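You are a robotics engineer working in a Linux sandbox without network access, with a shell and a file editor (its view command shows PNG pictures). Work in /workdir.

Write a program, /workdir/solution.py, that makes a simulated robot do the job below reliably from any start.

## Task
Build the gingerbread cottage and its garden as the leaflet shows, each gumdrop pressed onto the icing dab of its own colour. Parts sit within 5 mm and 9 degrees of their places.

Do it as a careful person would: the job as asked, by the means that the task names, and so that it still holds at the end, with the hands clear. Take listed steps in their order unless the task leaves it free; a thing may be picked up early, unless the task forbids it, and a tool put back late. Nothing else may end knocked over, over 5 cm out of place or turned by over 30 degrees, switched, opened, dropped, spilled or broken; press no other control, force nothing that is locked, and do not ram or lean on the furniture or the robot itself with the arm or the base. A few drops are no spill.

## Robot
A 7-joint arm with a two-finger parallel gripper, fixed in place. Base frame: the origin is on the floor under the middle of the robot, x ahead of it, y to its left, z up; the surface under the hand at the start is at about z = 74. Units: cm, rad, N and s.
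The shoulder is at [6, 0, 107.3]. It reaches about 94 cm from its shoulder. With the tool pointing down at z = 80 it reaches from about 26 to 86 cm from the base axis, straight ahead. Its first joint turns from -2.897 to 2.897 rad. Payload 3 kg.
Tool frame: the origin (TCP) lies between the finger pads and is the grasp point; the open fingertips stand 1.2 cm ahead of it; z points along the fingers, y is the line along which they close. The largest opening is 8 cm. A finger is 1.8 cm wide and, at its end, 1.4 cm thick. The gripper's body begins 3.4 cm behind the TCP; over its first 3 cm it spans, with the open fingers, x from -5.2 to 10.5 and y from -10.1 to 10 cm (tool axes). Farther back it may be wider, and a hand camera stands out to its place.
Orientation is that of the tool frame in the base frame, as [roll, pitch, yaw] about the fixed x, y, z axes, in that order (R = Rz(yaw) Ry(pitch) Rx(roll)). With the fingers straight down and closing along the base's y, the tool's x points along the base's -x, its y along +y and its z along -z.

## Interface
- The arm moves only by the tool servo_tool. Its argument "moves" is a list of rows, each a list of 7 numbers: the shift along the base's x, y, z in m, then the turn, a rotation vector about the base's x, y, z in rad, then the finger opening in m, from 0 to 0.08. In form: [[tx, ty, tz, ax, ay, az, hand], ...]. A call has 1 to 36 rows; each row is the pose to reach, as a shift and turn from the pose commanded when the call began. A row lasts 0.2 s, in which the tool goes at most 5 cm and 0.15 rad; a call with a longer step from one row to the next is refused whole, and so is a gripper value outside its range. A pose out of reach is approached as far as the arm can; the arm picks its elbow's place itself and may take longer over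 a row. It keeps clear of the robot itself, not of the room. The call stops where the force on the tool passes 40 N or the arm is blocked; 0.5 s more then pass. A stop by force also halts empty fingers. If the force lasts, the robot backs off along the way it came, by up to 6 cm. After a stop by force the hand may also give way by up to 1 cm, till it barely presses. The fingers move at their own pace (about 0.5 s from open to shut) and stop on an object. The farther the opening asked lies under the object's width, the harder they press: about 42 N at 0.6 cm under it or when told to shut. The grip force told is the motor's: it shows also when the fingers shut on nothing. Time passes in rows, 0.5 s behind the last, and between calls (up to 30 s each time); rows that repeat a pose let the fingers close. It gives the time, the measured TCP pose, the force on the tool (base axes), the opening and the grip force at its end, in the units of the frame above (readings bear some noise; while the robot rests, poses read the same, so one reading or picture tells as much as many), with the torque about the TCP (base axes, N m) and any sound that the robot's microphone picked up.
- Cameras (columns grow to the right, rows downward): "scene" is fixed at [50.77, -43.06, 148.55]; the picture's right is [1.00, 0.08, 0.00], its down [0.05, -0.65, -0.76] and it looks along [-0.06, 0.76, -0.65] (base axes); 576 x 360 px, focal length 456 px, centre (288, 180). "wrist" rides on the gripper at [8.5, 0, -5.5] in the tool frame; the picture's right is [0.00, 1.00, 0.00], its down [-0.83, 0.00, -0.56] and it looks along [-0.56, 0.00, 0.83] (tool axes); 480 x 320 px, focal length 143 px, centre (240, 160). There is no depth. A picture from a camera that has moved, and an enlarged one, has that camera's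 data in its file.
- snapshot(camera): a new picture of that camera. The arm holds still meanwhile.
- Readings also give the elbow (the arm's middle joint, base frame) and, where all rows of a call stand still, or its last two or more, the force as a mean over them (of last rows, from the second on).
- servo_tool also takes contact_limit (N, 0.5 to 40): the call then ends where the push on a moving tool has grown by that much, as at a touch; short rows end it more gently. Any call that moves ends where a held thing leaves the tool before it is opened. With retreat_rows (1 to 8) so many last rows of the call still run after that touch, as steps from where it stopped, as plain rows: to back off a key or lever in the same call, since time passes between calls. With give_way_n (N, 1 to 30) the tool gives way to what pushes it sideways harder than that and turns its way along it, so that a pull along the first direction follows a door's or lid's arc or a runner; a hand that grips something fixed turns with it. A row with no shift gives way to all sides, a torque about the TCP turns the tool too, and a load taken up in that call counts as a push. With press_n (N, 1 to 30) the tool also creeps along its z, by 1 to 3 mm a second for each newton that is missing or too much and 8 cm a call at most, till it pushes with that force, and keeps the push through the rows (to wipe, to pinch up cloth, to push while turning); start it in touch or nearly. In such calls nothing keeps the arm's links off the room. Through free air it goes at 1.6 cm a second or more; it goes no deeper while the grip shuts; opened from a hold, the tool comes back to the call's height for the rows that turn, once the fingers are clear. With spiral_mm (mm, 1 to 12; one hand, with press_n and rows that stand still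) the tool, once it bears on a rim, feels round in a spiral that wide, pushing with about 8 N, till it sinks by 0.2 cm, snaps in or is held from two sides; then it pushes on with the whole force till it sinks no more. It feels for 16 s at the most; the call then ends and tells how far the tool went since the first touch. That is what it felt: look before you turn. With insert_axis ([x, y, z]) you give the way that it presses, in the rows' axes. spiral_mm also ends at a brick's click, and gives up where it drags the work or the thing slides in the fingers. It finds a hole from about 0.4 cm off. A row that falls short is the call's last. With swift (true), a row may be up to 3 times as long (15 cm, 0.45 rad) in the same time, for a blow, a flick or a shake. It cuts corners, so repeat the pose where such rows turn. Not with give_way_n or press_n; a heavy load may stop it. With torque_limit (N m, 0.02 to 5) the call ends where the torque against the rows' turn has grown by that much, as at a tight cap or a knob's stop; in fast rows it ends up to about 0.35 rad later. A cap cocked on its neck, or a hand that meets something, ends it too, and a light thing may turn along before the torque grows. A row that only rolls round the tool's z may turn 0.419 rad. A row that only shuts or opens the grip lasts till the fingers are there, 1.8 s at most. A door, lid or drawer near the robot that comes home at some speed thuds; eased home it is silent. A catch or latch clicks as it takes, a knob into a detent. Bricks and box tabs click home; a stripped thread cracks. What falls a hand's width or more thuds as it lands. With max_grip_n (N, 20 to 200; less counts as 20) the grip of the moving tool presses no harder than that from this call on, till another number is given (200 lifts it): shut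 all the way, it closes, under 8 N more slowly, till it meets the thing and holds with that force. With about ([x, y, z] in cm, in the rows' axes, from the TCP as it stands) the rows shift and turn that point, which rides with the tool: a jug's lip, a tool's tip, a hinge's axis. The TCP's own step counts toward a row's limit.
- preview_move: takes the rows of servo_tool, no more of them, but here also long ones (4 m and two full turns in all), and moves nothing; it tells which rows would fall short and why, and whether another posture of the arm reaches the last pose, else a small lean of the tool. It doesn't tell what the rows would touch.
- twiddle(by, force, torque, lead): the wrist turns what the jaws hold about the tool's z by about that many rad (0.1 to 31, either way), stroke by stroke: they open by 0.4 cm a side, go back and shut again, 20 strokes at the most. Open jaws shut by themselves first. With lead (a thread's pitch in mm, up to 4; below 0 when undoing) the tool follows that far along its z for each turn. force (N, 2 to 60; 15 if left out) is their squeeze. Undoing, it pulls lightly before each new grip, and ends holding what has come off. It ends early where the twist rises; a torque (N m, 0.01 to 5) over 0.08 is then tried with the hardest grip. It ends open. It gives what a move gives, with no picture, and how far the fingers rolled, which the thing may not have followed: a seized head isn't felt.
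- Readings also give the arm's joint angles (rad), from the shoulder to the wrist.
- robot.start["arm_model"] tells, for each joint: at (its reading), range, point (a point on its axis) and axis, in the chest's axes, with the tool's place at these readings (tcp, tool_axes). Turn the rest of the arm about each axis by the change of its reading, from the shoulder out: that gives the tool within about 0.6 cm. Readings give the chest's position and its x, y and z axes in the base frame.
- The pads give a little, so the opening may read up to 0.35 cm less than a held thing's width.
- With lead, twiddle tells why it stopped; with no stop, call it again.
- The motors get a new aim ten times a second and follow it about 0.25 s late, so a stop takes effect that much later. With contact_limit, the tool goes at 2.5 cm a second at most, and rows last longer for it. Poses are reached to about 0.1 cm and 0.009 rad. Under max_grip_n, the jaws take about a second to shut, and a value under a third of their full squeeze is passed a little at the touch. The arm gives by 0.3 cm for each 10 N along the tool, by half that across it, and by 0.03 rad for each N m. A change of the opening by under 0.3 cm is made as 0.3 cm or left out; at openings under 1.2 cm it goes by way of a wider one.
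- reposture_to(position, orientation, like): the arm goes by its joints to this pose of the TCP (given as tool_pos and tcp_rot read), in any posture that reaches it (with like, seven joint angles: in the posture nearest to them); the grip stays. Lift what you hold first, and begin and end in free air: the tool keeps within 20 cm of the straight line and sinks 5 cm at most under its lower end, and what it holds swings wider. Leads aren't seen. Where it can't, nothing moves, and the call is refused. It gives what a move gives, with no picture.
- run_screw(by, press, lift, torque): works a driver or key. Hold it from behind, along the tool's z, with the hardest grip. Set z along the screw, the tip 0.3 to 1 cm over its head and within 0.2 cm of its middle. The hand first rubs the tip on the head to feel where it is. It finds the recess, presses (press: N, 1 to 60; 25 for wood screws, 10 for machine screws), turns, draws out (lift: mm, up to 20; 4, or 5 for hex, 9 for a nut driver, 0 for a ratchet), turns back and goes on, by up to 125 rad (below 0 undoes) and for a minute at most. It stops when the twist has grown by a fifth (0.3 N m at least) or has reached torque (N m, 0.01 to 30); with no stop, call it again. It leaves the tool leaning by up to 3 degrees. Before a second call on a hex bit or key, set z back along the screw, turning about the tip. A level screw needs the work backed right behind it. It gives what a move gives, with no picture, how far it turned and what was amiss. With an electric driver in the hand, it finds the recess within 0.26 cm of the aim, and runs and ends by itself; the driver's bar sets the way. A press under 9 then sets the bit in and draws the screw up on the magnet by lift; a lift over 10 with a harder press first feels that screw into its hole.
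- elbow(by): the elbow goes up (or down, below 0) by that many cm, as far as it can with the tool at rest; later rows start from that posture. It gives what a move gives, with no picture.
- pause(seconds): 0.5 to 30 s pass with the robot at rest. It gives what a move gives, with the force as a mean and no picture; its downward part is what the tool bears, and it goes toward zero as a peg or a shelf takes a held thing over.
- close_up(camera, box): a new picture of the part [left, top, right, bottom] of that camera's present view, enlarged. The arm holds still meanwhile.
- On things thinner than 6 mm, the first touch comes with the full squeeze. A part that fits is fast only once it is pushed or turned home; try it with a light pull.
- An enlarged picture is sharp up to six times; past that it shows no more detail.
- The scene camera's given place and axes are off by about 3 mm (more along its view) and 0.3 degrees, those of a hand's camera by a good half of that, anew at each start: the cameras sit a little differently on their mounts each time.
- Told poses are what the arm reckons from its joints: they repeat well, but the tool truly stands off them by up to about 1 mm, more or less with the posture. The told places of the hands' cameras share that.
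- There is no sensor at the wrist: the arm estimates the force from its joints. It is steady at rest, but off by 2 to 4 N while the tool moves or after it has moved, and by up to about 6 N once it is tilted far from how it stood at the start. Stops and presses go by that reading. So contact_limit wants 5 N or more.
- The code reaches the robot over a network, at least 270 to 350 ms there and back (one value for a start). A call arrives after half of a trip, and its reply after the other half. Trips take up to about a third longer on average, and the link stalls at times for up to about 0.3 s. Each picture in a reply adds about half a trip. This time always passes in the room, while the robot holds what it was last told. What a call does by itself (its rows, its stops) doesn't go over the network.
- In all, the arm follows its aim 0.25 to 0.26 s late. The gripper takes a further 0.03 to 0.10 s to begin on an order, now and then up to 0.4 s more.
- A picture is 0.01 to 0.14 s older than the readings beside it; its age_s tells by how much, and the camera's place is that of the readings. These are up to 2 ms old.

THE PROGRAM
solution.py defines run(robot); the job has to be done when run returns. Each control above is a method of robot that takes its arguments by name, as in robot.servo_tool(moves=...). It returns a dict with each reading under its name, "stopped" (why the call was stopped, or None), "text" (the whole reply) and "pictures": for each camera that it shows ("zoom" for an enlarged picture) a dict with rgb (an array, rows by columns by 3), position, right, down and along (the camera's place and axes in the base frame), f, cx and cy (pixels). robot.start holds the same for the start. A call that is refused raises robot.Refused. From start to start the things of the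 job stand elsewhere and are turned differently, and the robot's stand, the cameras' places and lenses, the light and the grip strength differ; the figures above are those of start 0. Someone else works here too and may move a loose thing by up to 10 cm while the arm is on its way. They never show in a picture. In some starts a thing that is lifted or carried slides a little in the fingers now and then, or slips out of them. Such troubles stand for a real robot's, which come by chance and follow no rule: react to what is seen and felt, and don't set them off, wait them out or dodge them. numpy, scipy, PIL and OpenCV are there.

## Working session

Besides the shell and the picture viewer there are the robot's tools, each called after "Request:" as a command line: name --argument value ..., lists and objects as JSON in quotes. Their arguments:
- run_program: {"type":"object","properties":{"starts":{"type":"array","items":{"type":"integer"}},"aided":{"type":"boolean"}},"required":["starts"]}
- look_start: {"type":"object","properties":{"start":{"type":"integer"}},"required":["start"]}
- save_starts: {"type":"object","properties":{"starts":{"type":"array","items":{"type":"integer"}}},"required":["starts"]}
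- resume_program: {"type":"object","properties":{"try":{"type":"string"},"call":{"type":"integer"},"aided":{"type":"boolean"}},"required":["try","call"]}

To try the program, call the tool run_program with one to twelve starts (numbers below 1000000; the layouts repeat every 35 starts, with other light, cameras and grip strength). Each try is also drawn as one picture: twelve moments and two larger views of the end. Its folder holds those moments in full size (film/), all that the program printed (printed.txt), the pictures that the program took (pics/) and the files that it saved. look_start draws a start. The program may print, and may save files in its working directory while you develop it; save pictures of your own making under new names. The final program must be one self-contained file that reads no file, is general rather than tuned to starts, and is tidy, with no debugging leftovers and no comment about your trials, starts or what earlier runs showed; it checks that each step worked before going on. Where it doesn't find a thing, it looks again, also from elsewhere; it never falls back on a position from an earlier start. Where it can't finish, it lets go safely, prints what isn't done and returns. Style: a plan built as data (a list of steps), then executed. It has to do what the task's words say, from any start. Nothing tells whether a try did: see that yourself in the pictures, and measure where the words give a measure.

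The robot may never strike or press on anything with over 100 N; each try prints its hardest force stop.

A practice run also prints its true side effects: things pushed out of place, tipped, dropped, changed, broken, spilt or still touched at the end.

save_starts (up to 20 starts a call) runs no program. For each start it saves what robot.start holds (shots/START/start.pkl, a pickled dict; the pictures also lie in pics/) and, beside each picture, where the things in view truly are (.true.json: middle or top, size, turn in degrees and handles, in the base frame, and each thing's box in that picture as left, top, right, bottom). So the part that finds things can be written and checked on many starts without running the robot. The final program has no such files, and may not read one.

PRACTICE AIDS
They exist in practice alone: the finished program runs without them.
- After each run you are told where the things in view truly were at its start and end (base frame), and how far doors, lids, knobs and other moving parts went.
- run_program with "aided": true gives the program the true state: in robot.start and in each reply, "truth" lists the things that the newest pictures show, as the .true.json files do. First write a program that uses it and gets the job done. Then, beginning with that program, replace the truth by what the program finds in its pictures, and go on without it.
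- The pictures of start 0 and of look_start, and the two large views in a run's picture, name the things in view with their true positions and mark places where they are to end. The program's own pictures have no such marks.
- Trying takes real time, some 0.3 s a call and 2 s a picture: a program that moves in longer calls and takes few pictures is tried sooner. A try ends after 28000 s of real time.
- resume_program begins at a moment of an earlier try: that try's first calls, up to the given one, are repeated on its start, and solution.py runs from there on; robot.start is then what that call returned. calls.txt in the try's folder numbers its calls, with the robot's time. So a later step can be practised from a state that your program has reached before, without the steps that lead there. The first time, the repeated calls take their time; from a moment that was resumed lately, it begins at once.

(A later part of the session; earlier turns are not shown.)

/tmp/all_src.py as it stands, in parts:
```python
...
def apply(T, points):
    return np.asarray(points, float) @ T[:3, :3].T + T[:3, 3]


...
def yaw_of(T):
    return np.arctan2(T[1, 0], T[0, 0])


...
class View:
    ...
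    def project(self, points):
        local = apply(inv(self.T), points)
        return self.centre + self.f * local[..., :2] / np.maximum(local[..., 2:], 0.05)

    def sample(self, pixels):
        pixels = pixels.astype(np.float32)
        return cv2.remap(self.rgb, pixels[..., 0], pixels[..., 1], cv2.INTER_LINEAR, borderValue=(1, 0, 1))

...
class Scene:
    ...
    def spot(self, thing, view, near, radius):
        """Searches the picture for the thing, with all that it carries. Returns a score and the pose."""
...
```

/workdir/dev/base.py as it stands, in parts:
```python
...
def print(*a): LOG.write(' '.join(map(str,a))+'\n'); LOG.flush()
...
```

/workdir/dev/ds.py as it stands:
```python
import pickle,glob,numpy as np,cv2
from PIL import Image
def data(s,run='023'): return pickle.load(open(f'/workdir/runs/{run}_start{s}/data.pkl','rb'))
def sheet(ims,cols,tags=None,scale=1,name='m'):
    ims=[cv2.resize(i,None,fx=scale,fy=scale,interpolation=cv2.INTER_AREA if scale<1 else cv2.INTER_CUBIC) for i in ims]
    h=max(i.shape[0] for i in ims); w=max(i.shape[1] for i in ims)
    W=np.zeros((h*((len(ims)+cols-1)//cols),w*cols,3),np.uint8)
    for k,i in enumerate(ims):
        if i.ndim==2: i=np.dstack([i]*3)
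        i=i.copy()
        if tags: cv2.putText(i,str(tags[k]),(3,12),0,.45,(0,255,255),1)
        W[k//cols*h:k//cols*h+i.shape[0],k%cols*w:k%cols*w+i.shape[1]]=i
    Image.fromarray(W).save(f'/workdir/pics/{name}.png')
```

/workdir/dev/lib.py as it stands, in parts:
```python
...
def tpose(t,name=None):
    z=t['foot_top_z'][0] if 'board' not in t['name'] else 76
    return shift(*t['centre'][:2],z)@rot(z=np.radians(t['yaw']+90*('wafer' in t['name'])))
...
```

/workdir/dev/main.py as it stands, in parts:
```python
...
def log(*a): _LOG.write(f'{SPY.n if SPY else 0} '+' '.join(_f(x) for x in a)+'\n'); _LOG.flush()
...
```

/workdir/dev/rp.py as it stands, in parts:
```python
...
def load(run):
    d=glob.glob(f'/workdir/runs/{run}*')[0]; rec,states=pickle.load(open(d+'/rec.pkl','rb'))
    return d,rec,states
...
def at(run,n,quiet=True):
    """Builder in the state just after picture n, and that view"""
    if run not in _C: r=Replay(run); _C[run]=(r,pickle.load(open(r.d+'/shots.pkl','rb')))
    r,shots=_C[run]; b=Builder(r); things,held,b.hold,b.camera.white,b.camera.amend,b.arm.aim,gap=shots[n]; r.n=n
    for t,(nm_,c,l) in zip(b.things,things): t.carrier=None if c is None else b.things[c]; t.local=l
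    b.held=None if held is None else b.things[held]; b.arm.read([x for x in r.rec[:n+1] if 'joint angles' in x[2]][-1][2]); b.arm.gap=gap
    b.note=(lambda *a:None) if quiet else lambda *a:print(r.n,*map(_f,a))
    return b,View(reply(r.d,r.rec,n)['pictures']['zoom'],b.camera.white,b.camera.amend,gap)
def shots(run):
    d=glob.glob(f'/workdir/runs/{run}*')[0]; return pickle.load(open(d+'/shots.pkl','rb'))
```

```bash
cd /workdir && cat src/e_plan.py
```

```text
# ------------------------------------------------------------------ the plan

Grip = namedtuple("Grip", "holds opening squeeze width turns")
# depth: how far the part sinks in; play: how far the hand may end short; corner: the one that enters a slot first
Way = namedtuple("Way", "entry descent depth play corner press", defaults=(0.0, 0.7, None, False))
Step = namedtuple("Step", "part goal way")

LEANS = np.arange(-5, 6) * 0.15


def holds(xs, zs, headings=(np.pi,), tilts=LEANS, rolls=(0,), cost=0.0, off_centre=0.015):
    """Poses of the tool in a part's axes, with the pads' middle at x, z; the first of each is the best liked."""
    return [(cost + off_centre * x ** 2 + 0.3 * abs(z - zs[0]) + 2 * abs(roll),
             shift(x, 0, z) @ hand_down(heading, tilt) @ rot(x=roll) @ shift(z=-0.3))
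            for x, z, heading, tilt, roll in itertools.product(xs, zs, headings, tilts, rolls)]


def by_faces(xs, zs, opening=1.5):
    return Grip(holds(xs, zs, (np.pi, 0), off_centre=0.25), opening, 0.46, 0.6, 2)


# opening and squeeze: what the jaws are asked for; width: of the part between them; turns: ways round that it is the same
GRIPS = {
    "wall": by_faces([0], [6.45, 6.75]),
    "window gable": by_faces([0], [8.7, 9.2]),
    "doorway gable": by_faces([0], [8.7, 9.2]),
    "door": by_faces([0, 0.6, -0.6], [4.75, 5.0, 5.25], 1.3),
    "forked tree": by_faces([0], [7.6, 7.9]),
    "pointed tree": by_faces([0], [8.2]),
    "fence": by_faces([0, 0.75, -0.75, 1.5, -1.5, 2.2, -2.2], [3.65, 3.3, 3.9]),
    "roof": Grip(holds([0], [1.85], tilts=LEANS + 0.05) + holds([0], [1.85], tilts=LEANS - 0.05)
                 + holds([0], [2.0], (np.pi / 2,), cost=0.3), 2.5, 1.44, 1.66, 2),
    "wafer": Grip(holds([0, 2.5, -2.5, 4.5, -4.5], [1.12, 1.35], rolls=(0, 0.13, -0.13, 0.24, -0.24)), 2.4, 1.2, 1.4, 2),
    **{colour + " gumdrop": Grip(holds([0], [1.42, 1.65]), 3.2, 1.75, 2.0, 24) for colour in DABS},
}


def into_slot(shape, goal):
    """One corner of the foot enters first and guides the rest. The part drops the last bit, as bending snaps it."""
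    reach = np.abs(shape.cloud[shape.cloud[:, 2] < 0.1, 0]).max()
    slant = np.clip(0.42 / reach, 0.08, 0.22)

    def corner(inward, height, tilt):
        return goal @ shift(reach - inward, 0, height) @ rot(y=tilt) @ shift(-reach)

    descent = [corner(0.3, 0.6, slant), corner(-0.11, 0.6, slant), corner(-0.14, 0.5, slant / 2), corner(-0.15, 0.3, 0)]
    return Way(corner(0.3, 1.35, slant), descent, 1.0, 0.125, np.array([reach, 0, 0]))


def over_notches(depth):
    return lambda _, goal: Way(shift(z=depth + 0.8) @ goal, [shift(z=depth / 2) @ goal, shift(z=0.2) @ goal], depth, 1.0)


def onto_rests(_, goal):
    return Way(shift(z=1.7) @ goal, [shift(z=0.22) @ goal])


def onto_icing(_, goal):
    return Way(shift(z=1.2) @ goal, [shift(z=0.05) @ goal], press=True)


def slot(index):
    x, y, half_x, half_y = SLOTS[index]
    return shift(x, y, -1.0) @ rot(z=np.pi / 2 * (half_y > half_x))


def roof(side):
    """A panel on the gables' slopes, against the stops at the eaves."""
    return HOUSE @ rot(z=side) @ shift(6.56, 0, 4.48) @ rot(y=np.radians(40)) @ shift(-4.15)


HOUSE = shift(-4.5, 3.5)
PLAN = [
    Step("wall", slot(0), into_slot),
    Step("wall", slot(1), into_slot),
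    Step("window gable", HOUSE @ shift(y=4.8), over_notches(5.9)),
    Step("doorway gable", HOUSE @ shift(y=-4.8), over_notches(5.9)),
    Step("door", slot(2), into_slot),
    Step("roof", roof(0), onto_rests),
    Step("roof", roof(np.pi), onto_rests),
    Step("wafer", HOUSE @ shift(z=9.9) @ rot(z=np.pi / 2), onto_rests),
    Step("forked tree", slot(3), into_slot),
    Step("pointed tree", slot(3) @ shift(z=1.0) @ rot(z=np.pi / 2), over_notches(7.0)),
    Step("fence", slot(4), into_slot),
    Step("fence", slot(5), into_slot),
    *(Step(colour + " gumdrop", shift(*DABS[colour], 0.3), onto_icing) for colour in ("red", "yellow", "green", "purple")),
]
```

```bash
cd /workdir && cat src/f_build.py
```

```text
# ------------------------------------------------------------------ building

NUDGES = (0, 0, 0.05, -0.05, 0.1, -0.1)
GIVE = 0.03  # cm for each N on the tool


def distance(shape, A, B):
    """How far the shape's farthest-moved point lies apart between two poses."""
    return np.linalg.norm(apply(A, shape.cloud) - apply(B, shape.cloud), axis=1).max()


def stance(thing):
    """The thing's pose once the fingers have closed on it, which stands a leaning biscuit up."""
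    T = thing.T
    return T @ rot(x=-np.arctan2(T[2, 1], T[2, 2])) if thing.on_edge else T


def ways_round(thing):
    turns = GRIPS[thing.name].turns
    return [rot(z=2 * np.pi * k / turns) for k in range(turns)]


def awkwardness(tools, boxes, cloud):
    """What speaks against coming down to these poses of the hand: its lean and all that is near it."""
    tools = [shift(z=7) @ tools[0], shift(z=3) @ tools[0], *tools]
    room = np.min([clearance(T, boxes, cloud) for T in tools], 0)
    fingers, body = room[:8].min(), room[8:].min()
    return lean(tools[-1]) ** 2 + 3 * max(0, 0.5 - fingers) ** 2 + 2 * max(0, 1 - body) ** 2 + 5 * (body < 0.25)


class Builder(Scene):
    """Carries out the steps of the plan."""

    def note(self, *a):
        pass

    def around(self, thing, T):
        """The points of all other things near the pose T."""
        cloud = self.obstacles(thing)
        return cloud[np.linalg.norm((cloud - T[:3, 3])[:, :2], axis=1) < 24]

    def within_reach(self, *tools, rises=(0, 9)):
        return all(self.arm.solve(shift(z=rise) @ T) is not None for T in tools for rise in rises)

    def choose(self, thing, step, failed):
        """The hold, and the ways round of the part and of its place, that suit both taking and placing it best."""
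        grip = GRIPS[thing.name]
        boxes, body = hand_boxes(grip.opening), np.c_[thing.shape.low, thing.shape.high].reshape(1, 6)
        starts = [stance(thing) @ turn for turn in ways_round(thing)]
        goals = [self.board.T @ step.goal @ turn for turn in ways_round(thing)]
        ways = [step.way(thing.shape, goal) for goal in goals]
        at_start, at_goal = self.around(thing, starts[0]), self.around(thing, goals[0])
        built = [other for other in self.others(thing) if other.carrier is self.board]
        crowding = [20 * max(0, 0.4 - min([clearance(way.entry, body, other.cloud)[0] for other in built], default=1))
                    for way in ways]
        prisms = [prism for other in built for prism in other.shape.placed(other.T)]

        def taking(k, G):
            tool = starts[k] @ G
            return awkwardness([tool], boxes, at_start) + sum(abs(tool[:3, 1] @ T[:3, 1]) > 0.9 for T in failed), [tool]

        def placing(k, G):
            entry, corner = ways[k].entry, ways[k].corner
            tools = [T @ G for T in (entry, *ways[k].descent[:2], goals[k])]
            cost = awkwardness(tools, boxes, at_goal) + crowding[k]
            if corner is not None:
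                eye, corner = (entry @ G @ MOUNT)[:3, 3], apply(entry, [corner * 1.05])
                cost += 0.5 * any(prism.hides(eye, corner)[0] for prism in prisms + thing.shape.placed(entry))
                cost += 0.3 * (1 - unit(eye - corner[0])[2])
            return cost, tools

        def cheapest(rate, G, limit):
            for (cost, tools), k in sorted(((rate(k, G), k) for k in range(grip.turns)), key=lambda option: option[0][0]):
                if cost < limit and self.within_reach(*tools):
                    return cost, k
            return np.inf, 0

        best = (12.0, None, 0, 0)
        for cost, G in sorted(grip.holds, key=lambda hold: hold[0] + lean(hold[1]) ** 2):
            if cost + lean(G) ** 2 < best[0]:
                take, start = cheapest(taking, G, best[0] - cost)
                place, goal = cheapest(placing, G, best[0] - cost - take) if take < np.inf else (np.inf, 0)
                if place < np.inf:
                    best = (cost + take + place, G, start, goal)
        cost, G, start, goal = best
        if G is None:
            raise Trouble(f"the {thing.name} can't be reached")
        self.note("choose", thing.name, cost, G[:3, 3], G[2, 0], G[0, 0])
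        return G, ways_round(thing)[start], step.goal @ ways_round(thing)[goal]

    def take(self, thing, step, failed):
        """Finds the part, grips and lifts it. Returns its place on the board, the way round that suits the grip."""
        arm, grip = self.arm, GRIPS[thing.name]
        overview = self.locate(thing.carrier or thing)
        if thing.carrier and failed:
            overview = self.examine(thing)
        G, turn, goal = self.choose(thing, step, failed)
        thing.T = thing.T @ turn
        if thing.on_edge:
            arm.jaws(0.0)
        arm.jaws(grip.opening)
        self.travel(shift(z=3.5) @ stance(thing) @ G)
        view = self.camera.shoot(thing.cloud)
        if not (self.refit(thing, [view], 0.7, IN_RACK, 0.6) if thing.on_edge
                else self.refit(thing, [view], 0.6) and self.refit(thing, [overview, view], 0.4)):
            raise Trouble(f"the {thing.name} has been moved")
        tool = stance(thing) @ G
        mouth = shift(*(thing.T @ G - tool)[:3, 3]) @ tool
        arm.move(shift(z=3) @ mouth, shift(z=2) @ mouth, step=1.5)
        failed.append(tool)
        if arm.move(mouth, tool, step=0.6, contact_limit=8):
            raise Trouble(f"the fingers met something beside the {thing.name}")
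        self.held, self.hold, self.gripped, self.origin = thing, inv(G), inv(G), stance(thing)
        arm.jaws(grip.squeeze)
        self.note("gripped", arm.gap, arm.reply["finger_force"])
        if not self.has_hold() or abs(arm.gap - grip.width) > 0.05 + 0.05 * grip.width:
            self.let_go()
            raise Trouble(f"the fingers missed the {thing.name}")
        arm.move(shift(z=0.5) @ arm.aim, shift(z=3.5) @ arm.aim, step=1.0)
        self.check_grip()
        return goal

    def has_hold(self):
        return self.arm.grip_force > 0.6

    def check_grip(self):
        if not self.has_hold():
            raise Trouble(f"the {self.held.name} has slipped out of the fingers")

    def let_go(self):
        self.arm.jaws(GRIPS[self.held.name].opening)
        self.held = None
        self.arm.move(shift(z=0.6) @ self.arm.aim, shift(z=4) @ self.arm.aim, step=1.2)

    def site(self, goal):
        """The edges, of the board and of what stands on it, that lie next to the held part's place."""
        place, marks = cKDTree(apply(goal, self.held.shape.cloud)), []
        for thing in self.others():
            if self.board in (thing, thing.carrier):
                T, colours = inv(self.board.T) @ thing.T, thing.shape.colours
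                rows = thing.shape.marks @ T[:3, :3].T
                rows[:, 0] += T[:3, 3]
                near = place.query(rows[:, 0])[0] < 2.5
                marks += [(colour, rows[near & (colours == colour)]) for colour in sorted(set(colours[near]) - {"foil"})]
        return Shape(self.board.shape.prisms[:1], marks)

    def sight(self, goal, way, afresh=False):
        """Measures the board and the part in the fingers together. Returns whether the board is where it was thought to be.

        A biscuit has to meet narrow openings, so for it the edges round those have the last word.
        """
        self.check_grip()
        thing, board, seen = self.held, self.board, True
        cloud, centre = apply(self.arm.aim @ self.hold, thing.shape.cloud), (board.T @ goal)[:3, 3]
        views = [self.camera.shoot(np.r_[cloud, box_round(centre, 9 if afresh or not thing.on_edge else 3)])]
        if way.corner is not None and not afresh:
            views.append(self.camera.shoot(box_round(apply(board.T @ goal, way.corner + UP), 2)))
        if afresh or not thing.on_edge:
            seen = self.refit(board, views, 0.7 if afresh else 0.25, [0.3, 0.3, 0.03, 0.001, 0.001, 0.008])
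        if seen and thing.on_edge:
            at = shift(*goal[:3, 3])
            numbers, share = adjust(views, self.site(goal), lambda x, _: board.T @ at @ pose(x[:3], x[3] * UP) @ inv(at),
                                    [0.1, 0.1, 0.02, 0.002], 0.35, self.blockers(board), blur=0.1)
            self.note("site", share, numbers)
            if share > 0.5:
                board.T = board.T @ at @ pose(numbers[:3], numbers[3] * UP) @ inv(at)
        blockers, slid = self.blockers(thing), 0.0
        if way.corner is None:
            slid = slide(views[0], thing.shape, self.gripped, blockers)
            slack = [0.08, 0.02, 0.08, 0.004, 0.006 if thing.on_edge else 0.03, 0.004, 0.01]
        else:
            slack = [0.02, 0.02, 0.02, 0.004, 0.006, 0.004, 0.05 + 0.3 * np.sin(lean(self.arm.aim))]

        def hold(x):
            return pose(x[:3], x[3:6]) @ shift(z=slid) @ self.gripped @ shift(x[6])

        numbers, share = adjust(views, thing.shape, lambda x, view: view.tool @ hold(x), slack, 0.35, blockers)
        self.hold = hold(numbers)
        self.note("slid" if slid else "sight", seen, slid, share, numbers[:3], numbers[3:])
        return seen

    def reach_for(self, T):
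        """The tool's pose that brings the held part to the pose T on the board."""
        return self.board.T @ T @ inv(self.hold)

    def hover(self, goal, way):
        """Carries the part to above its place, higher than all that is built, and makes sure of the board."""
        tallest = max(other.cloud[:, 2].max() for other in self.others() if self.board in (other, other.carrier))
        rise = max(3, tallest + 1.5 - apply(self.board.T @ way.entry, self.held.shape.cloud)[:, 2].min())
        for _ in range(2):
            self.travel(self.reach_for(shift(z=rise) @ way.entry))
            if self.sight(goal, way, afresh=True):
                return
            self.locate(self.board)

    def line_up(self, goal, way):
        """Brings the held part to the start of its way in."""
        for _ in range(3):
            tool = self.reach_for(way.entry)
            self.arm.move(shift(z=0.6) @ tool, step=1.5)
            self.arm.move(tool, step=0.3)
            self.sight(goal, way)
            T = inv(self.board.T) @ self.arm.aim @ self.hold
            self.note("entry", (inv(way.entry) @ T)[:3, 3], distance(self.held.shape, T, way.entry))
            if distance(self.held.shape, T, way.entry) < 0.2:
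                return

    def sink(self, depth):
        """Takes note that the part hangs lower in the fingers by depth."""
        tool = self.arm.aim
        self.hold = self.gripped = inv(tool) @ shift(z=-depth) @ tool @ self.gripped

    def gauge(self, goal, way):
        """Stands the held biscuit on the icing beside its slot, which either shows or undoes a slide in the fingers."""
        arm, cloud = self.arm, self.around(self.held, self.board.T @ goal)
        self.hold = self.gripped
        tool = max((self.reach_for(goal @ shift(0, side, way.depth)) for side in (1.1, -1.1)),
                   key=lambda T: clearance(T, hand_boxes(arm.gap), cloud).min())
        arm.move(shift(z=2.2) @ tool, step=1.5)
        arm.move(shift(z=1.1) @ tool, step=0.4)
        stop = arm.move(tool, tool, step=0.2, contact_limit=8)
        self.note("gauge", stop and "STOP", arm.tool[2, 3] - tool[2, 3], arm.force)
        self.sink(max(0, arm.tool[2, 3] - tool[2, 3] - 0.04))
        arm.move(shift(z=0.5) @ arm.aim, step=0.25)
        self.sight(goal, way)

    def seat(self, goal, way):
        """Lowers the held part into its place; a hand that ends too high has met something on the way."""
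        arm = self.arm
        free, start, tools = arm.force[2], arm.aim, [self.reach_for(T) for T in way.descent for _ in range(2)]
        stop = arm.move(*tools, step=0.4, contact_limit=9)
        self.check_grip()
        short = arm.tool[2, 3] - tools[-1][2, 3] + GIVE * max(0, arm.force[2] - free)
        self.note("stage", stop and "STOP", short, arm.force[2] - free, (inv(tools[-1]) @ arm.tool)[:3, 3])
        if short > way.play:
            self.misses += 1
            self.sink(min(0, arm.tool[2, 3] - self.reach_for(shift(z=way.depth) @ goal)[2, 3]))
            arm.move(shift(z=max(0, start[2, 3] - arm.aim[2, 3])) @ arm.aim, step=0.6)
            raise Trouble(f"the {self.held.name} doesn't go into its place")

    def inspect(self, thing, goal):
        """Makes sure that the part that has been let go sits in its place."""
        thing.carrier, thing.local = self.board, goal
        self.examine(thing)
        error = inv(goal) @ thing.local
        off, turned = np.linalg.norm(apply(error, thing.shape.middle) - thing.shape.middle), np.linalg.norm(rotvec(error))
        self.note("inspect", off, turned)
        if off > 0.38 or turned > 0.12:
            raise Trouble(f"the {thing.name} doesn't sit in its place")

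    def press(self, thing):
        """Pushes on the gumdrop's top with the shut fingers, a little harder each time, until it snaps fast."""
        arm, top = self.arm, shift(*apply(thing.T, thing.shape.high[2] * UP))
        boxes, cloud, heading = hand_boxes(0.0), self.around(thing, top), arm.stance(arm.aim)[2]
        options = [(0.02 * abs(turn), top @ hand_down(heading + turn, tilt) @ shift(-0.58 * np.sign(tilt), 0, -1.2))
                   for turn in np.arange(-12, 12) * np.pi / 12 for tilt in LEANS]
        options.sort(key=lambda option: option[0] + awkwardness([shift(z=-0.2) @ option[1]], boxes, cloud))
        tool = next((T for _, T in options if self.within_reach(T)), None)
        if tool is None:
            raise Trouble(f"the {thing.name} can't be reached")
        arm.jaws(0.0)
        self.travel(shift(z=1.5) @ tool)
        arm.move(shift(z=0.3) @ tool, step=0.6)
        for depth in np.arange(0.3, 2.0, 0.15):
            arm.move(shift(z=-depth) @ tool, shift(z=-depth) @ tool, step=0.15)
            self.note("press", lean(tool), depth, arm.force, arm.tool[2, 3] - tool[2, 3])
            if "snap" in arm.heard or arm.force[2] > 34 or arm.tool[2, 3] < tool[2, 3] - 0.7:
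                break
        arm.move(shift(z=0.5) @ tool, shift(z=4) @ tool, step=1.2)
        if "snap" not in arm.heard:
            raise Trouble(f"the {thing.name} doesn't snap on")

    def recover(self):
        """Frees the hand after trouble; a part that it still holds goes back to where it came from."""
        arm, thing = self.arm, self.held
        arm.move(shift(z=2) @ arm.aim, step=1.0)
        if thing and self.has_hold():
            tool = self.origin @ inv(self.hold)
            self.travel(shift(z=3) @ tool)
            arm.move(shift(z=0.1) @ tool, step=0.5, contact_limit=8)
        if thing:
            if not thing.carrier:
                thing.T = shift(*(arm.aim[:3, 3] - thing.T[:3, 3])[:2]) @ thing.T
            self.let_go()

    def withdraw(self):
        """Lifts the hand well clear of everything."""
        arm = self.arm
        try:
            if self.held:
                self.recover()
            self.travel(shift(*arm.polar(arm.azimuth(arm.aim[:3, 3]), 50, TABLE + 34)) @ hand_down(arm.stance(arm.aim)[2]))
        except (Trouble, arm.robot.Refused) as trouble:
            print(f"The hand couldn't withdraw: {trouble}.")

    def do(self, step):
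        """Carries out one step, starting it afresh after trouble."""
        thing = next(thing for thing in self.things if thing.name == step.part and not thing.placed)
        failed, self.misses, self.arm.heard = [], 0, ""
        for attempts_left in range(5, -1, -1):
            try:
                goal = self.take(thing, step, failed)
                way = step.way(thing.shape, goal @ shift(y=NUDGES[self.misses]))
                self.hover(goal, way)
                if way.corner is not None:
                    self.gauge(goal, way)
                self.line_up(goal, way)
                self.seat(goal, way)
                self.let_go()
                self.inspect(thing, goal)
                if way.press and "snap" not in self.arm.heard:
                    self.press(thing)
                thing.placed, thing.local = True, goal
                return
            except Trouble as trouble:
                self.note("trouble", trouble)
                self.recover()
                if not attempts_left:
                    raise


def run(robot):
    builder, to_do = Builder(robot), list(PLAN)
    try:
        builder.survey()
        while to_do:
            builder.do(to_do[0])
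            to_do.pop(0)
    except (Trouble, robot.Refused) as trouble:
        print(f"Stopped because {trouble}. Not done: {', '.join(step.part for step in to_do)}.")
    builder.withdraw()
```

```bash
cd /workdir && cat mk.sh && ls dev && cat dev/hook.py 2>/dev/null; cat dev/sum.py dev/rp.py dev/v1.py dev/w2.py dev/ed.py; ls runs | tail -8; ls runs/045* | head -30
```

```text
#!/bin/sh
cd /workdir; cat src/*.py dev/main.py $1 > solution.py; python3 -m py_compile solution.py && python3 -m pyflakes solution.py 2>/dev/null; true
an.py
an2.py
an3.py
an4.py
an5.py
an6.py
b1.py
b2.py
b3.py
b4.py
base.py
c1.py
c2.py
cal1.py
cal2.py
cal3.py
col1.py
d1.py
d2.py
d3.py
ds.py
e_tmp.py
ed.py
f1.py
f2.py
first2.py
g1.py
hook.py
k1.py
l1.py
l2.py
lib.py
main.py
mont.py
o1.py
o2.py
o3.py
o4.py
p1.py
p2.py
p3.py
p4.py
q1.py
r1.py
r2.py
r3.py
res.sh
rp.py
s1.py
s2.py
s3.py
s4.py
s5.py
sum.py
t1.py
t2.py
t3.py
t4.py
t5.py
t6.py
tools.py
v1.py
w1.py
w2.py
w3.py
x_bend.py
x_bend2.py
x_miss.py
x_press.py
x_push.py
x_rack.py
z1.py
z2.py
z3.py

# ---- dev hook
import pickle, builtins, time as _time
_LOG=open('log.txt','w')
def log(*a): _LOG.write(' '.join(str(np.round(x,3).tolist()) if isinstance(x,(np.ndarray,np.floating,float)) else str(x) for x in a)+'\n'); _LOG.flush()
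class Spy:
    def __init__(s,r): s._r=r; s.start=r.start; s.Refused=r.Refused; s.n=0; s.truth={}; s.note(r.start)
    def note(s,rep):
        s.last=rep
        if 'truth' in rep: s.now=rep['truth']
    def __getattr__(s,k):
        f=getattr(s._r,k)
        def g(**kw):
            rep=f(**kw); s.n+=1; s.note(rep); return rep
        return g
import sys,glob,re
for d in sorted(glob.glob(f'/workdir/runs/{sys.argv[1]}*')):
    o=d.split('/')[-1]+':'; P=None
    for l in open(d+'/log.txt'):
        w=l.split()
        if len(w)<2 or not w[0].isdigit(): continue
        n=w[0]
        if w[1]=='===': o+=f' |{n} '+''.join(x[:3] for x in w[3:w.index('clock')][:1])+' '
        elif w[1]=='stage': o+=('s' if w[2]=='None' else 'S')+(f'{float(w[3]):.2f}'[1:] if float(w[3])>.15 else '')
        elif w[1]=='entry': o+='e'
        elif w[1]=='slid': o+=f'~{float(w[3]):.1f}'
        elif w[1]=='pinch': o+='P' if float(w[2])>.52 else ''
        elif w[1]=='gauge': o+=('G' if w[2]!='None' else '')+(f'g{float(w[3]):.2f}' if abs(float(w[3]))>.1 else '')
        elif w[1]=='sight' and w[2]=='False': o+='B'
        elif w[1]=='inspect':
            if float(w[2])>.22 or float(w[3])>.06: o+=f'({float(w[2]):.2f} r{float(w[3]):.2f})'
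        elif w[1]=='trouble': o+=f'<{n} '+' '.join(w[2:])[:70].replace('the ','')+'>'
        elif w[1]=='SOUND': o+=f'!' if 'snap' in l else f'<{n} {l.strip().split("SOUND")[1][-40:]}>'
        elif w[1]=='press': P=l
        elif w[1]=='STOP' and 'as much as was asked' not in l: o+=f'<{n} STOP {l.split(":")[1][:32] if ":" in l else l[:50]}>'
        elif w[1]=='EXC': o+=' EXC '+[x for x in open(d+'/log.txt').read().split('EXC')[1].split('\n') if x.strip()][-2][-80:]
        elif w[1]=='END': o+=f' END {n}'
    p=open(d+'/printed.txt').read().strip()
    print(o+('\n   PRINTED: '+p[-300:] if p else ''))
from lib import *
import json, os
def load(run):
    d=glob.glob(f'/workdir/runs/{run}*')[0]; rec,states=pickle.load(open(d+'/rec.pkl','rb'))
    return d,rec,states
def reply(d,rec,n):
    rep=dict(rec[n][2])
    if n==0: rep['pictures']={k:dict(p,rgb=np.array(Image.open(f'{d}/pics/000_{k}.png').convert('RGB'))) for k,p in rep['pictures'].items()}
    elif rec[n][0]=='close_up':
        f=sorted(glob.glob(d+'/pics/*_zoom.png'),key=lambda f:int(os.path.basename(f).split('_')[0]))[sum(x[0]=='close_up' for x in rec[:n])]
        rep['pictures']={'zoom':dict(rep['pictures']['zoom'],rgb=np.array(Image.open(f).convert('RGB')))}
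    return rep
class Diverged(Exception): pass
class Replay:
    Refused=ValueError
    def __init__(s,run,n=0): s.d,s.rec,s.states=load(run); s.n=n; s.start=reply(s.d,s.rec,0)
    def __getattr__(s,k):
        def g(**kw):
            s.n+=1
            if s.n>=len(s.rec) or s.rec[s.n][0]!=k: raise Diverged(s.n)
            return reply(s.d,s.rec,s.n)
        return g
def _f(x):
    if isinstance(x,(np.ndarray,np.floating,float)): return str(np.round(x,3).tolist()).replace(', ',' ')
    return str(x)
def builder(run,n,quiet=False):
    """Builder at the step that began at or before call n"""
    r=Replay(run); n0=max(k for k in r.states if k<=n); r.n=n0; b=Builder(r)
    idx,things,b.camera.white,b.camera.amend,aim,b.arm.opening=r.states[n0]
    for t,(nm_,c,l) in zip(b.things,things): t.carrier=None if c is None else b.things[c]; t.local=l
    b.arm.read([x for x in r.rec[:n0+1] if x[0]!='close_up'][-1][2]); b.arm.aim=aim
    b.note=(lambda *a:None) if quiet else lambda *a:print(r.n,*map(_f,a))
    return b,r,PLAN[idx]
_C={}
def at(run,n,quiet=True):
    """Builder in the state just after picture n, and that view"""
    if run not in _C: r=Replay(run); _C[run]=(r,pickle.load(open(r.d+'/shots.pkl','rb')))
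    r,shots=_C[run]; b=Builder(r); things,held,b.hold,b.camera.white,b.camera.amend,b.arm.aim,gap=shots[n]; r.n=n
    for t,(nm_,c,l) in zip(b.things,things): t.carrier=None if c is None else b.things[c]; t.local=l
    b.held=None if held is None else b.things[held]; b.arm.read([x for x in r.rec[:n+1] if 'joint angles' in x[2]][-1][2]); b.arm.gap=gap
    b.note=(lambda *a:None) if quiet else lambda *a:print(r.n,*map(_f,a))
    return b,View(reply(r.d,r.rec,n)['pictures']['zoom'],b.camera.white,b.camera.amend,gap)
def shots(run):
    d=glob.glob(f'/workdir/runs/{run}*')[0]; return pickle.load(open(d+'/shots.pkl','rb'))
from rp import *
def show(run,ns,cols=4,scale=.8,k=1):
    S=shots(run); ims=[]; tags=[]
    for n in ns:
        nx=min([m for m in S if m>n] or [n]); b,v=at(run,n); b2,_=at(run,nx); items=[]
        if b.held:
            i=b.things.index(b.held); same=b2.held is not None and b2.things.index(b2.held)==i
            items.append((b.held.shape,v.tool@(b2.hold if same else b.hold),b.blockers(b.held)))
        items.append((b.board.shape,b2.board.T,b.blockers(b.board)))
        for t in b2.things[2:]:
            if t is not b2.held and t.T is not None and not(b.held and b.things.index(b.held)==b2.things.index(t)) and np.linalg.norm((t.T-v.tool)[:2,3])<4 and t.kind!='rack': items.append((t.shape,t.T,b2.blockers(t)))
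        ims.append(overlay(v,items,k) if OV else np.clip(v.rgb*200,0,255).astype(np.uint8)); tags.append(n)
    sheet(ims,cols,tags,scale)
OV=True
if __name__=='__main__':
    run=sys.argv[1]; a=sys.argv[2:]
    if 'raw' in a: OV=False; a.remove('raw')
    S=sorted(shots(run)); ns=[]
    for x in a:
        if '-' in x: lo,hi=map(int,x.split('-')); ns+=[n for n in S if lo<=n<=hi]
        else: ns.append(int(x))
    show(run,ns,cols=min(4,len(ns)) if len(ns)>4 else 2,scale=.75 if len(ns)>4 else 1.3)
from rp import *
run,a,b,name=sys.argv[1],int(sys.argv[2]),int(sys.argv[3]),sys.argv[4]
d,rec,st=load(run)
for n in range(a,b+1):
    k,kw,r=rec[n]
    if 'tool_pos' not in r: continue
    L=[t for t in r.get('truth',[]) if name in t['name'] and np.linalg.norm(np.array(t['centre'])-r['tool_pos'])<12]
    B=[t for t in r.get('truth',[]) if 'board' in t['name']]
    print(n,len(kw.get('moves',[])),np.round(r['tool_pos'],2),np.round(r['contact_force'],1),r['finger_gap'],[(t['centre'],t['tilt']) for t in L],[(t['centre'][:2],t['yaw']) for t in B])

def edit(path,*pairs):
    path='/workdir/src/'+path; s=open(path).read()
    for a,b in zip(pairs[::2],pairs[1::2]):
        assert a in s,(path,a)
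        s=s.replace(a,b,1)
    open(path,'w').write(s)
def between(path,a,b,new):
    path='/workdir/src/'+path; s=open(path).read(); i=s.index(a); j=s.index(b,i); open(path,'w').write(s[:i]+new+s[j:])
A,B,C,D,E,F='a_core.py b_shapes.py c_view.py d_scene.py e_plan.py f_build.py'.split()
045_start123
045_start124
045_start125
045_start126
045_start127
045_start132
045_start154
045_start156
runs/045_start123:
calls.txt
film
film.png
log.txt
pics
printed.txt
rec.pkl
shots.pkl
solution.py

runs/045_start124:
calls.txt
film
film.png
log.txt
pics
printed.txt
rec.pkl
shots.pkl
solution.py

runs/045_start125:
calls.txt
film
film.png
log.txt
pics
printed.txt
rec.pkl
```

```bash
cd /workdir && cat dev/main.py && python3 dev/sum.py 045 && cat dev/r1.py | head -80; cat runs/045_start124/log.txt; cat dev/lib.py
```

```text
# ---- dev hook
import pickle, traceback, copy, time as _time
_LOG=open('log.txt','w')
def _f(x):
    if isinstance(x,(np.ndarray,np.floating,float)): return str(np.round(x,3).tolist()).replace(', ',' ')
    return str(x)
class Spy:
    def __init__(s,r): s._r=r; s.start=r.start; s.Refused=r.Refused; s.n=0; s.now=r.start.get('truth',[]); s.rec=[('start',{},s.slim(r.start))]
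    def slim(s,rep):
        rep=dict(rep); rep['pictures']={k:{a:b for a,b in p.items() if a!='rgb'} for k,p in rep.get('pictures',{}).items()}; return rep
    def __getattr__(s,k):
        f=getattr(s._r,k)
        def g(**kw):
            rep=f(**kw); s.n+=1; s.rec.append((k,kw,s.slim(rep)))
            if rep.get('truth'): s.now=rep['truth']
            for l in rep['text'].split('\n'):
                if 'heard' in l: log('SOUND',l[-100:])
            if rep.get('stopped'): log('STOP',str(rep['stopped'])[:100],rep['contact_force'])
            return rep
        return g
SPY=None
def log(*a): _LOG.write(f'{SPY.n if SPY else 0} '+' '.join(_f(x) for x in a)+'\n'); _LOG.flush()
Builder.note=lambda self,*a: log(*a)
Scene.note=lambda self,*a: log(*a)
_do=Builder.do
def _do2(self,step):
    log('=== STEP',step.part,'clock',self.arm.reply['clock'])
    SPY.states[SPY.n]=(PLAN_INDEX(step),[(t.name,None if t.carrier is None else self.things.index(t.carrier),t.local) for t in self.things],self.camera.white,self.camera.amend,self.arm.aim,self.arm.opening)
    return _do(self,step)
PLAN_INDEX=lambda step:[k for k,s in enumerate(PLAN) if s is step][0]
Builder.do=_do2
_run=run
def run(robot):
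    global SPY
    SPY=Spy(robot); SPY.states={}
    try: _run(SPY)
    except Exception: log('EXC',traceback.format_exc()[-900:])
    finally:
        log('END clock',SPY.rec[-1][2].get('clock')); pickle.dump((SPY.rec,SPY.states),open('rec.pkl','wb')); pickle.dump(SPY.shots,open('shots.pkl','wb'))
_init=Builder.__init__
def _init2(self,robot):
    _init(self,robot); SPY.b=self; SPY.shots={}
Builder.__init__=_init2
_shoot=Camera.shoot
def _shoot2(self,points):
    v=_shoot(self,points); b=SPY.b
    SPY.shots[SPY.n]=([(t.name,None if t.carrier is None else b.things.index(t.carrier),t.local) for t in b.things],None if b.held is None else b.things.index(b.held),b.hold,self.white,self.amend,b.arm.aim,b.arm.gap)
    return v
Camera.shoot=_shoot2
045_start123: |18 wal es |46 wal es |74 win ees |98 doo <107  heard: crash>es<121 doorway gable isn't where it should be><129 doorway gable isn't where it should be><137 doorway gable isn't where it should be><145 doorway gable isn't where it should be><153 doorway gable isn't where it should be><161 doorway gable isn't where it should be> END 163
   PRINTED: Stopped because the doorway gable isn't where it should be. Not done: doorway gable, door, roof, roof, wafer, forked tree, pointed tree, fence, fence, red gumdrop, yellow gumdrop, green gumdrop, purple gumdrop.
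045_start124: END 16
   PRINTED: Stopped because the cake board isn't in sight. Not done: wall, wall, window gable, doorway gable, door, roof, roof, wafer, forked tree, pointed tree, fence, fence, red gumdrop, yellow gumdrop, green gumdrop, purple gumdrop.
045_start125: |17 wal es |45 wal es |72 win es |92 doo es |113 doo es |142 roo es |163 roo es |182 waf es |201 for es |229 poi es |249 fen e<273  heard: crash>s |277 fen es |306 red es.36! |333 yel es! |361 gre es! |388 pur es! END 418
045_start126: |18 wal es |47 wal es |75 win es |95 doo es |115 doo es |143 roo <148 roof has been moved>es |168 roo es |187 waf es(0.36 r0.01) |207 for es |234 poi es |255 fen es |283 fen es |311 red es! |338 yel es! |366 gre es! |393 pur es! END 421
045_start127: |17 wal Gg0.85es |45 wal es |72 win es |92 doo es |112 doo eS.41<136 door doesn't go into its place>eS.63<167 door doesn't go into its place>es |201 roo es |223 roo es |242 waf es |261 for eS.53<286 forked tree doesn't go into its place><298 forked tree isn't where it should be><305 forked tree isn't where it should be><312 forked tree isn't where it should be><319 forked tree isn't where it should be><326 forked tree isn't where it should be> END 328
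   PRINTED: Stopped because the forked tree isn't where it should be. Not done: forked tree, pointed tree, fence, fence, red gumdrop, yellow gumdrop, green gumdrop, purple gumdrop.
045_start132: |17 wal <28 STOP  the held thing left the tool; t><28 arm was stopped on its way (stopped in row 13: held thing left><37 wall isn't where it should be><44 wall isn't where it should be><51 wall isn't where it should be><58 wall isn't where it should be><65 wall isn't where it should be> END 67
   PRINTED: Stopped because the wall isn't where it should be. Not done: wall, wall, window gable, doorway gable, door, roof, roof, wafer, forked tree, pointed tree, fence, fence, red gumdrop, yellow gumdrop, green gumdrop, purple gumdrop.
045_start154: |17 wal es |44 wal es |72 win es |93 doo es |113 doo es |141 roo es |160 roo ~0.3ees |182 waf es |204 for es |232 poi es |253 fen es |280 fen es |307 red es! |337 yel es! |366 gre es! |393 pur es! END 421
045_start156: |17 wal es |45 wal es |73 win eS.21<91 window gable doesn't go into its place>es |120 doo es |140 doo es |169 roo es |188 roo es |209 waf es |228 for es |255 poi es |275 fen es |303 fen es |331 red es! |360 yel es! |389 gre es! |418 pur es! END 447
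def run(robot):
    a=A(robot)
    S=robot.start['pictures']['scene']
    T=robot.start['truth']
    def sz(P,rad):
        q=np.array([S['right'],S['down'],S['along']])@(np.array(P)-S['position']); u=S['cx']+S['f']*q[0]/q[2]; v=S['cy']+S['f']*q[1]/q[2]; h=S['f']*rad/q[2]
        return robot.close_up(camera='scene',box=[max(0,u-1.6*h),max(0,v-h),min(576,u+1.6*h),min(360,v+h)])
    log=[]
    for name,dz in (('doorway',.6),('side wall',.2),('forked',.4),('pointed',1.0),('door',.3),('fence',.2)):
        t=[t for t in T if name in t['name'] and (name!='door' or 'red' in t['name'])]
        t=min(t,key=lambda t:abs(t['centre'][1]))
        R=orient(np.radians(t['yaw'])); g=np.array(t['centre']); g[2]=t['foot_top_z'][1]-dz
        a.move([g[0],g[1],98],R,gap=2.2)
        a.zoom(t['centre'],7)
        a.move(g+[0,0,3],R); a.move(g+[0,0,3],R)
        a.move(g,R,contact_limit=8)
        a.move(g,R,gap=0,max_grip_n=20); a.move(g,R)
        pg=a.pose()
        a.move(g+[0,0,4],R,v=1)
        robot.snapshot(camera='wrist')
        a.move([g[0],g[1],100],R)
        P=np.array([58,-5,108.]); y=np.array(S['position'])-P; y/=np.linalg.norm(y)
        z=np.array([.3,-1,0.]); z-=y*(z@y); z/=np.linalg.norm(z)
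        if g[1]>0: a.move([55,15,108],orient(0))
        else: a.move([55,-5,108],orient(0))
        Rs=np.stack([np.cross(y,z),y,z],1)
        a.move(P,Rs)
        sz(P+z*t['size'][2]/2.4,max(4.5,t["size"][2]*.6,t["size"][0]*.62))
        log.append((name,t,pg,a.pose()))
        if name=="door": sz(P-z*3,12); a.move(P,Rs@Rz(1.57),gap=0); sz(P-z*3,14); a.move(P,Rs)
        a.move([55,0,108],orient(0))
        a.move([g[0],g[1],98],R)
        a.move(pg[0]+[0,0,3],R); a.move(pg[0]+[0,0,3],R)
        a.move(pg[0],R,contact_limit=8)
        a.move(a.pose()[0],R,gap=2.2)
        a.move([g[0],g[1],98],R)
    pickle.dump(log,open('log.pkl','wb'))
16 END clock 40.2
import glob,sys
sys.path.insert(0,'/workdir/dev')
_src=''.join(open(f).read() for f in sorted(glob.glob('/workdir/src/*.py')))
open('/tmp/all_src.py','w').write(_src)
exec(compile(_src,'/tmp/all_src.py','exec'))
from ds import *
np.set_printoptions(precision=3,suppress=True,linewidth=170)
MOUNT0=np.eye(4); MOUNT0[:3,:3]=Rotation.from_matrix(np.array([[0,1,0],[-.827,0,-.5622],[-.5622,0,.827]]).T).as_matrix(); MOUNT0[:3,3]=[8.5,0,-5.5]
STARTS=[38,48,60,63,67,49]
WHITE={38:[212,203,188],48:[195,189,184],60:[181,186,187],63:[215,212,204],67:[198,206,205],49:[200,197,191]}
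def V(d,s,amend=np.eye(4)): return View(d['pic'],np.array(WHITE[s],float),amend,d['gap'])
def overlay(v,items,k=2):
    im=cv2.resize(np.clip(v.rgb*200,0,255).astype(np.uint8),None,fx=k,fy=k,interpolation=cv2.INTER_CUBIC)
    for shape,T,*bl in items:
        sg=trace(v,shape,T,.1,bl[0] if bl else ())
        if not sg: continue
        g,w=misfit(v,sg,T,.03); uv=(v.project(apply(T,sg['points']))+.5)*k-.5
        for p,gg,ww,o in zip(uv,g,w,sg['outline']):
            cv2.circle(im,(int(round(p[0]*4)),int(round(p[1]*4))),4,((0,255,0) if o else (0,255,255)) if abs(gg)<3.5 and ww>.01 else (255,0,255) if o else (0,0,255),-1,shift=2)
    return im
def tpose(t,name=None):
    z=t['foot_top_z'][0] if 'board' not in t['name'] else 76
    return shift(*t['centre'][:2],z)@rot(z=np.radians(t['yaw']+90*('wafer' in t['name'])))
NAMES={'gingerbread side wall':'wall','window gable':'window gable','doorway gable':'doorway gable','gingerbread fence':'fence','red gingerbread door':'door','pointed tree half':'pointed tree','forked tree half':'forked tree','gingerbread roof panel':'roof','wafer roll':'wafer','iced cake board':'board'}
def nm(t): return NAMES.get(t['name'],t['name'])
```

View /workdir/runs/045_start124/film.png

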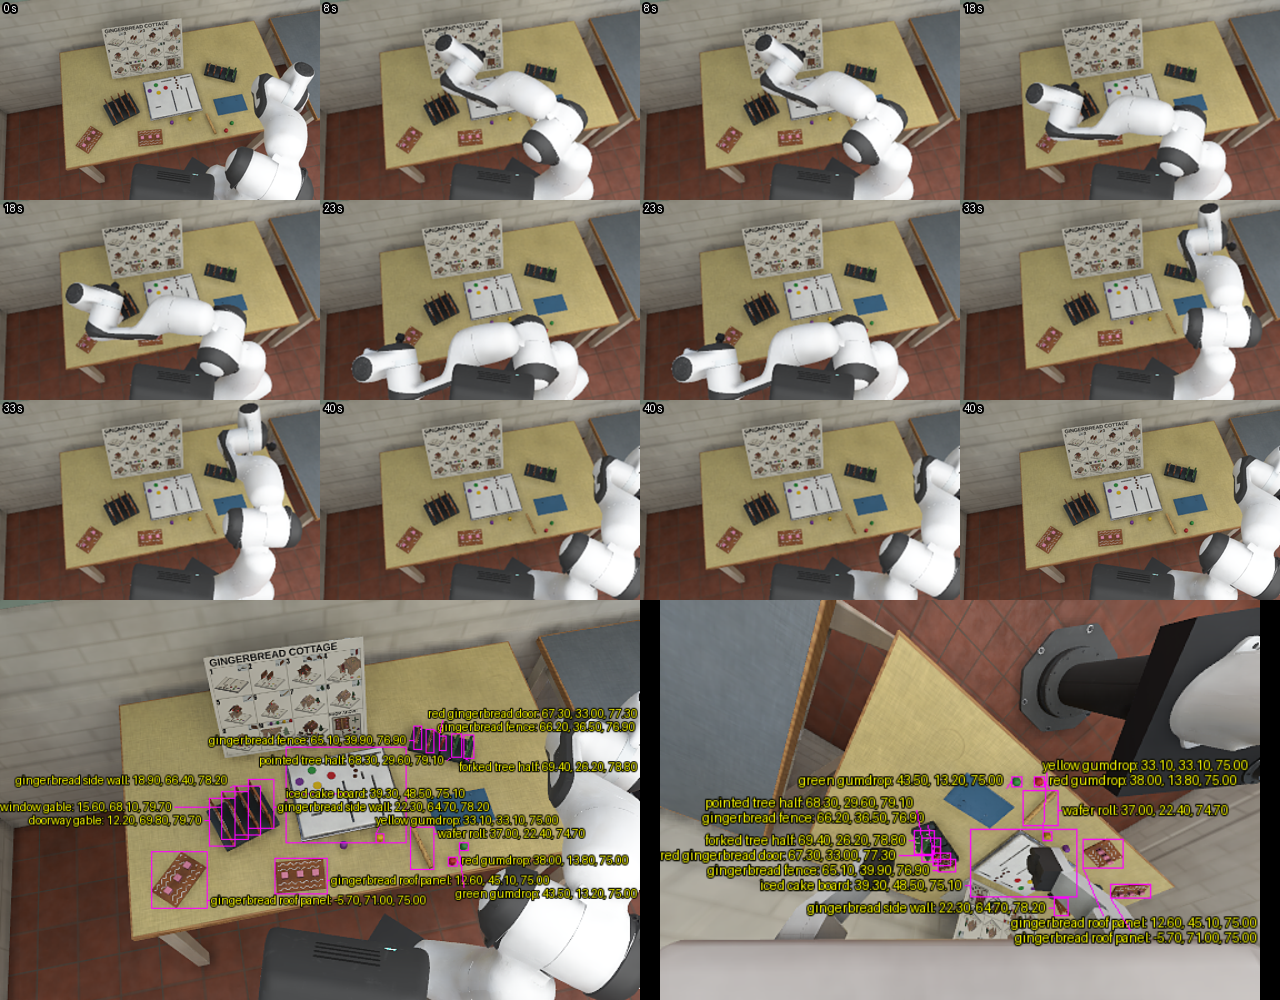

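```bash
cd /workdir/dev && cat > /tmp/a.py <<'E'
import sys; sys.path.insert(0,'/workdir/dev')
from rp import *
run='045_start124'
S=sorted(shots(run)); print(S)
ims=[]
for n in S[:3]:
    b,v=at(run,n)
    sc,T=b.spot(b.board,v,v.eye,26); print(n,sc,T[:3,3],yaw_of(T))
    tr=[t for t in load(run)[1][0][2]['truth'] if 'board' in t['name']][0]
    Tt=tpose(tr)
    icing = apply(Tt, np.mgrid[-13:13.1, -10:10.1, 0:1].reshape(3, -1).T)
    px=v.sample(v.project(icing)[None])[0]; print('icing',np.median(px,0))
    tb=apply(Tt, np.array([[0,-16,-2.],[-18,0,-2],[18,-10,-2]])); p=v.sample(v.project(tb)[None])[0]; print('table',p,np.log(p[:,[0,2]]/p[:,[1]]))
    ims.append(np.clip(v.rgb*200,0,255).astype(np.uint8))
sheet(ims,3,S[:3],1)
E
python3 /tmp/a.py; for r in 123 125 126 127 132 154 156; do grep leaflet ../runs/045_start$r/log.txt | head -1; done; grep -h leaflet ../runs/04[0-2]*/log.txt | grep -v refit | cut -d[ -f3 | sort -u
```

```text
[3, 5, 7, 10, 13, 15]
3 0.16852352023124695 [38.825 48.415 76.   ] 2.3736477827122884
icing [0.901 1.025 1.12 ]
table [[0.622 0.647 0.493]
 [0.824 0.869 0.697]
 [0.712 0.742 0.565]] [[-0.04  -0.272]
 [-0.053 -0.22 ]
 [-0.04  -0.272]]
5 0.11216125637292862 [40.39 48.74 76.  ] 2.5132741228718345
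icing [0.888 0.998 1.092]
table [[0.609 0.634 0.481]
 [0.801 0.845 0.675]
 [1.    0.    1.   ]] [[-0.04  -0.276]
 [-0.054 -0.225]
 [   inf    inf]]
7 0.10753341019153595 [14.795 33.812 76.   ] 1.0473843811168246
icing [1. 0. 1.]
table [[1.    0.    1.   ]
 [1.    0.    1.   ]
 [0.768 0.804 0.603]] [[   inf    inf]
 [   inf    inf]
 [-0.047 -0.288]]
18 leaflet 0.55 [71.895 57.239 74.0] [207.621 207.777 206.406] [0.04 -0.001 0.037]
17 leaflet 0.513 [78.527 1.095 74.0] [225.893 219.047 211.029] [0.006 -0.067 0.126]
18 leaflet 0.564 [70.836 54.394 74.0] [194.187 190.381 184.961] [-0.151 0.14 -0.154]
17 leaflet 0.531 [63.354 54.222 74.0] [226.719 217.387 203.293] [0.079 0.043 -0.078]
17 leaflet 0.555 [57.199 53.27 74.0] [202.89 209.004 209.184] [-0.035 -0.126 -0.353]
17 leaflet 0.545 [61.825 70.247 74.0] [224.094 223.05 217.82] [0.201 -0.175 0.024]
17 leaflet 0.505 [57.213 54.918 74.0] [195.915 196.094 194.604] [-0.141 0.0 0.075]
174.375 177.0 175.531] 
182.935 175.965 169.131] 
193.078 192.943 186.77] 
193.195 192.906 186.641] 
202.928 197.859 181.262] 
203.875 198.59 181.779] 
211.984 212.359 209.473] 
217.096 213.234 206.992] 
221.227 217.203 208.355] 
239.75 235.031 223.102] 
252.688 249.997 244.645] 
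252.996 242.0 231.669] 
254.094 253.963 247.375] 
254.953 254.854 254.883] /tmp/a.py:13: RuntimeWarning: divide by zero encountered in divide
  tb=apply(Tt, np.array([[0,-16,-2.],[-18,0,-2],[18,-10,-2]])); p=v.sample(v.project(tb)[None])[0]; print('table',p,np.log(p[:,[0,2]]/p[:,[1]]))
```

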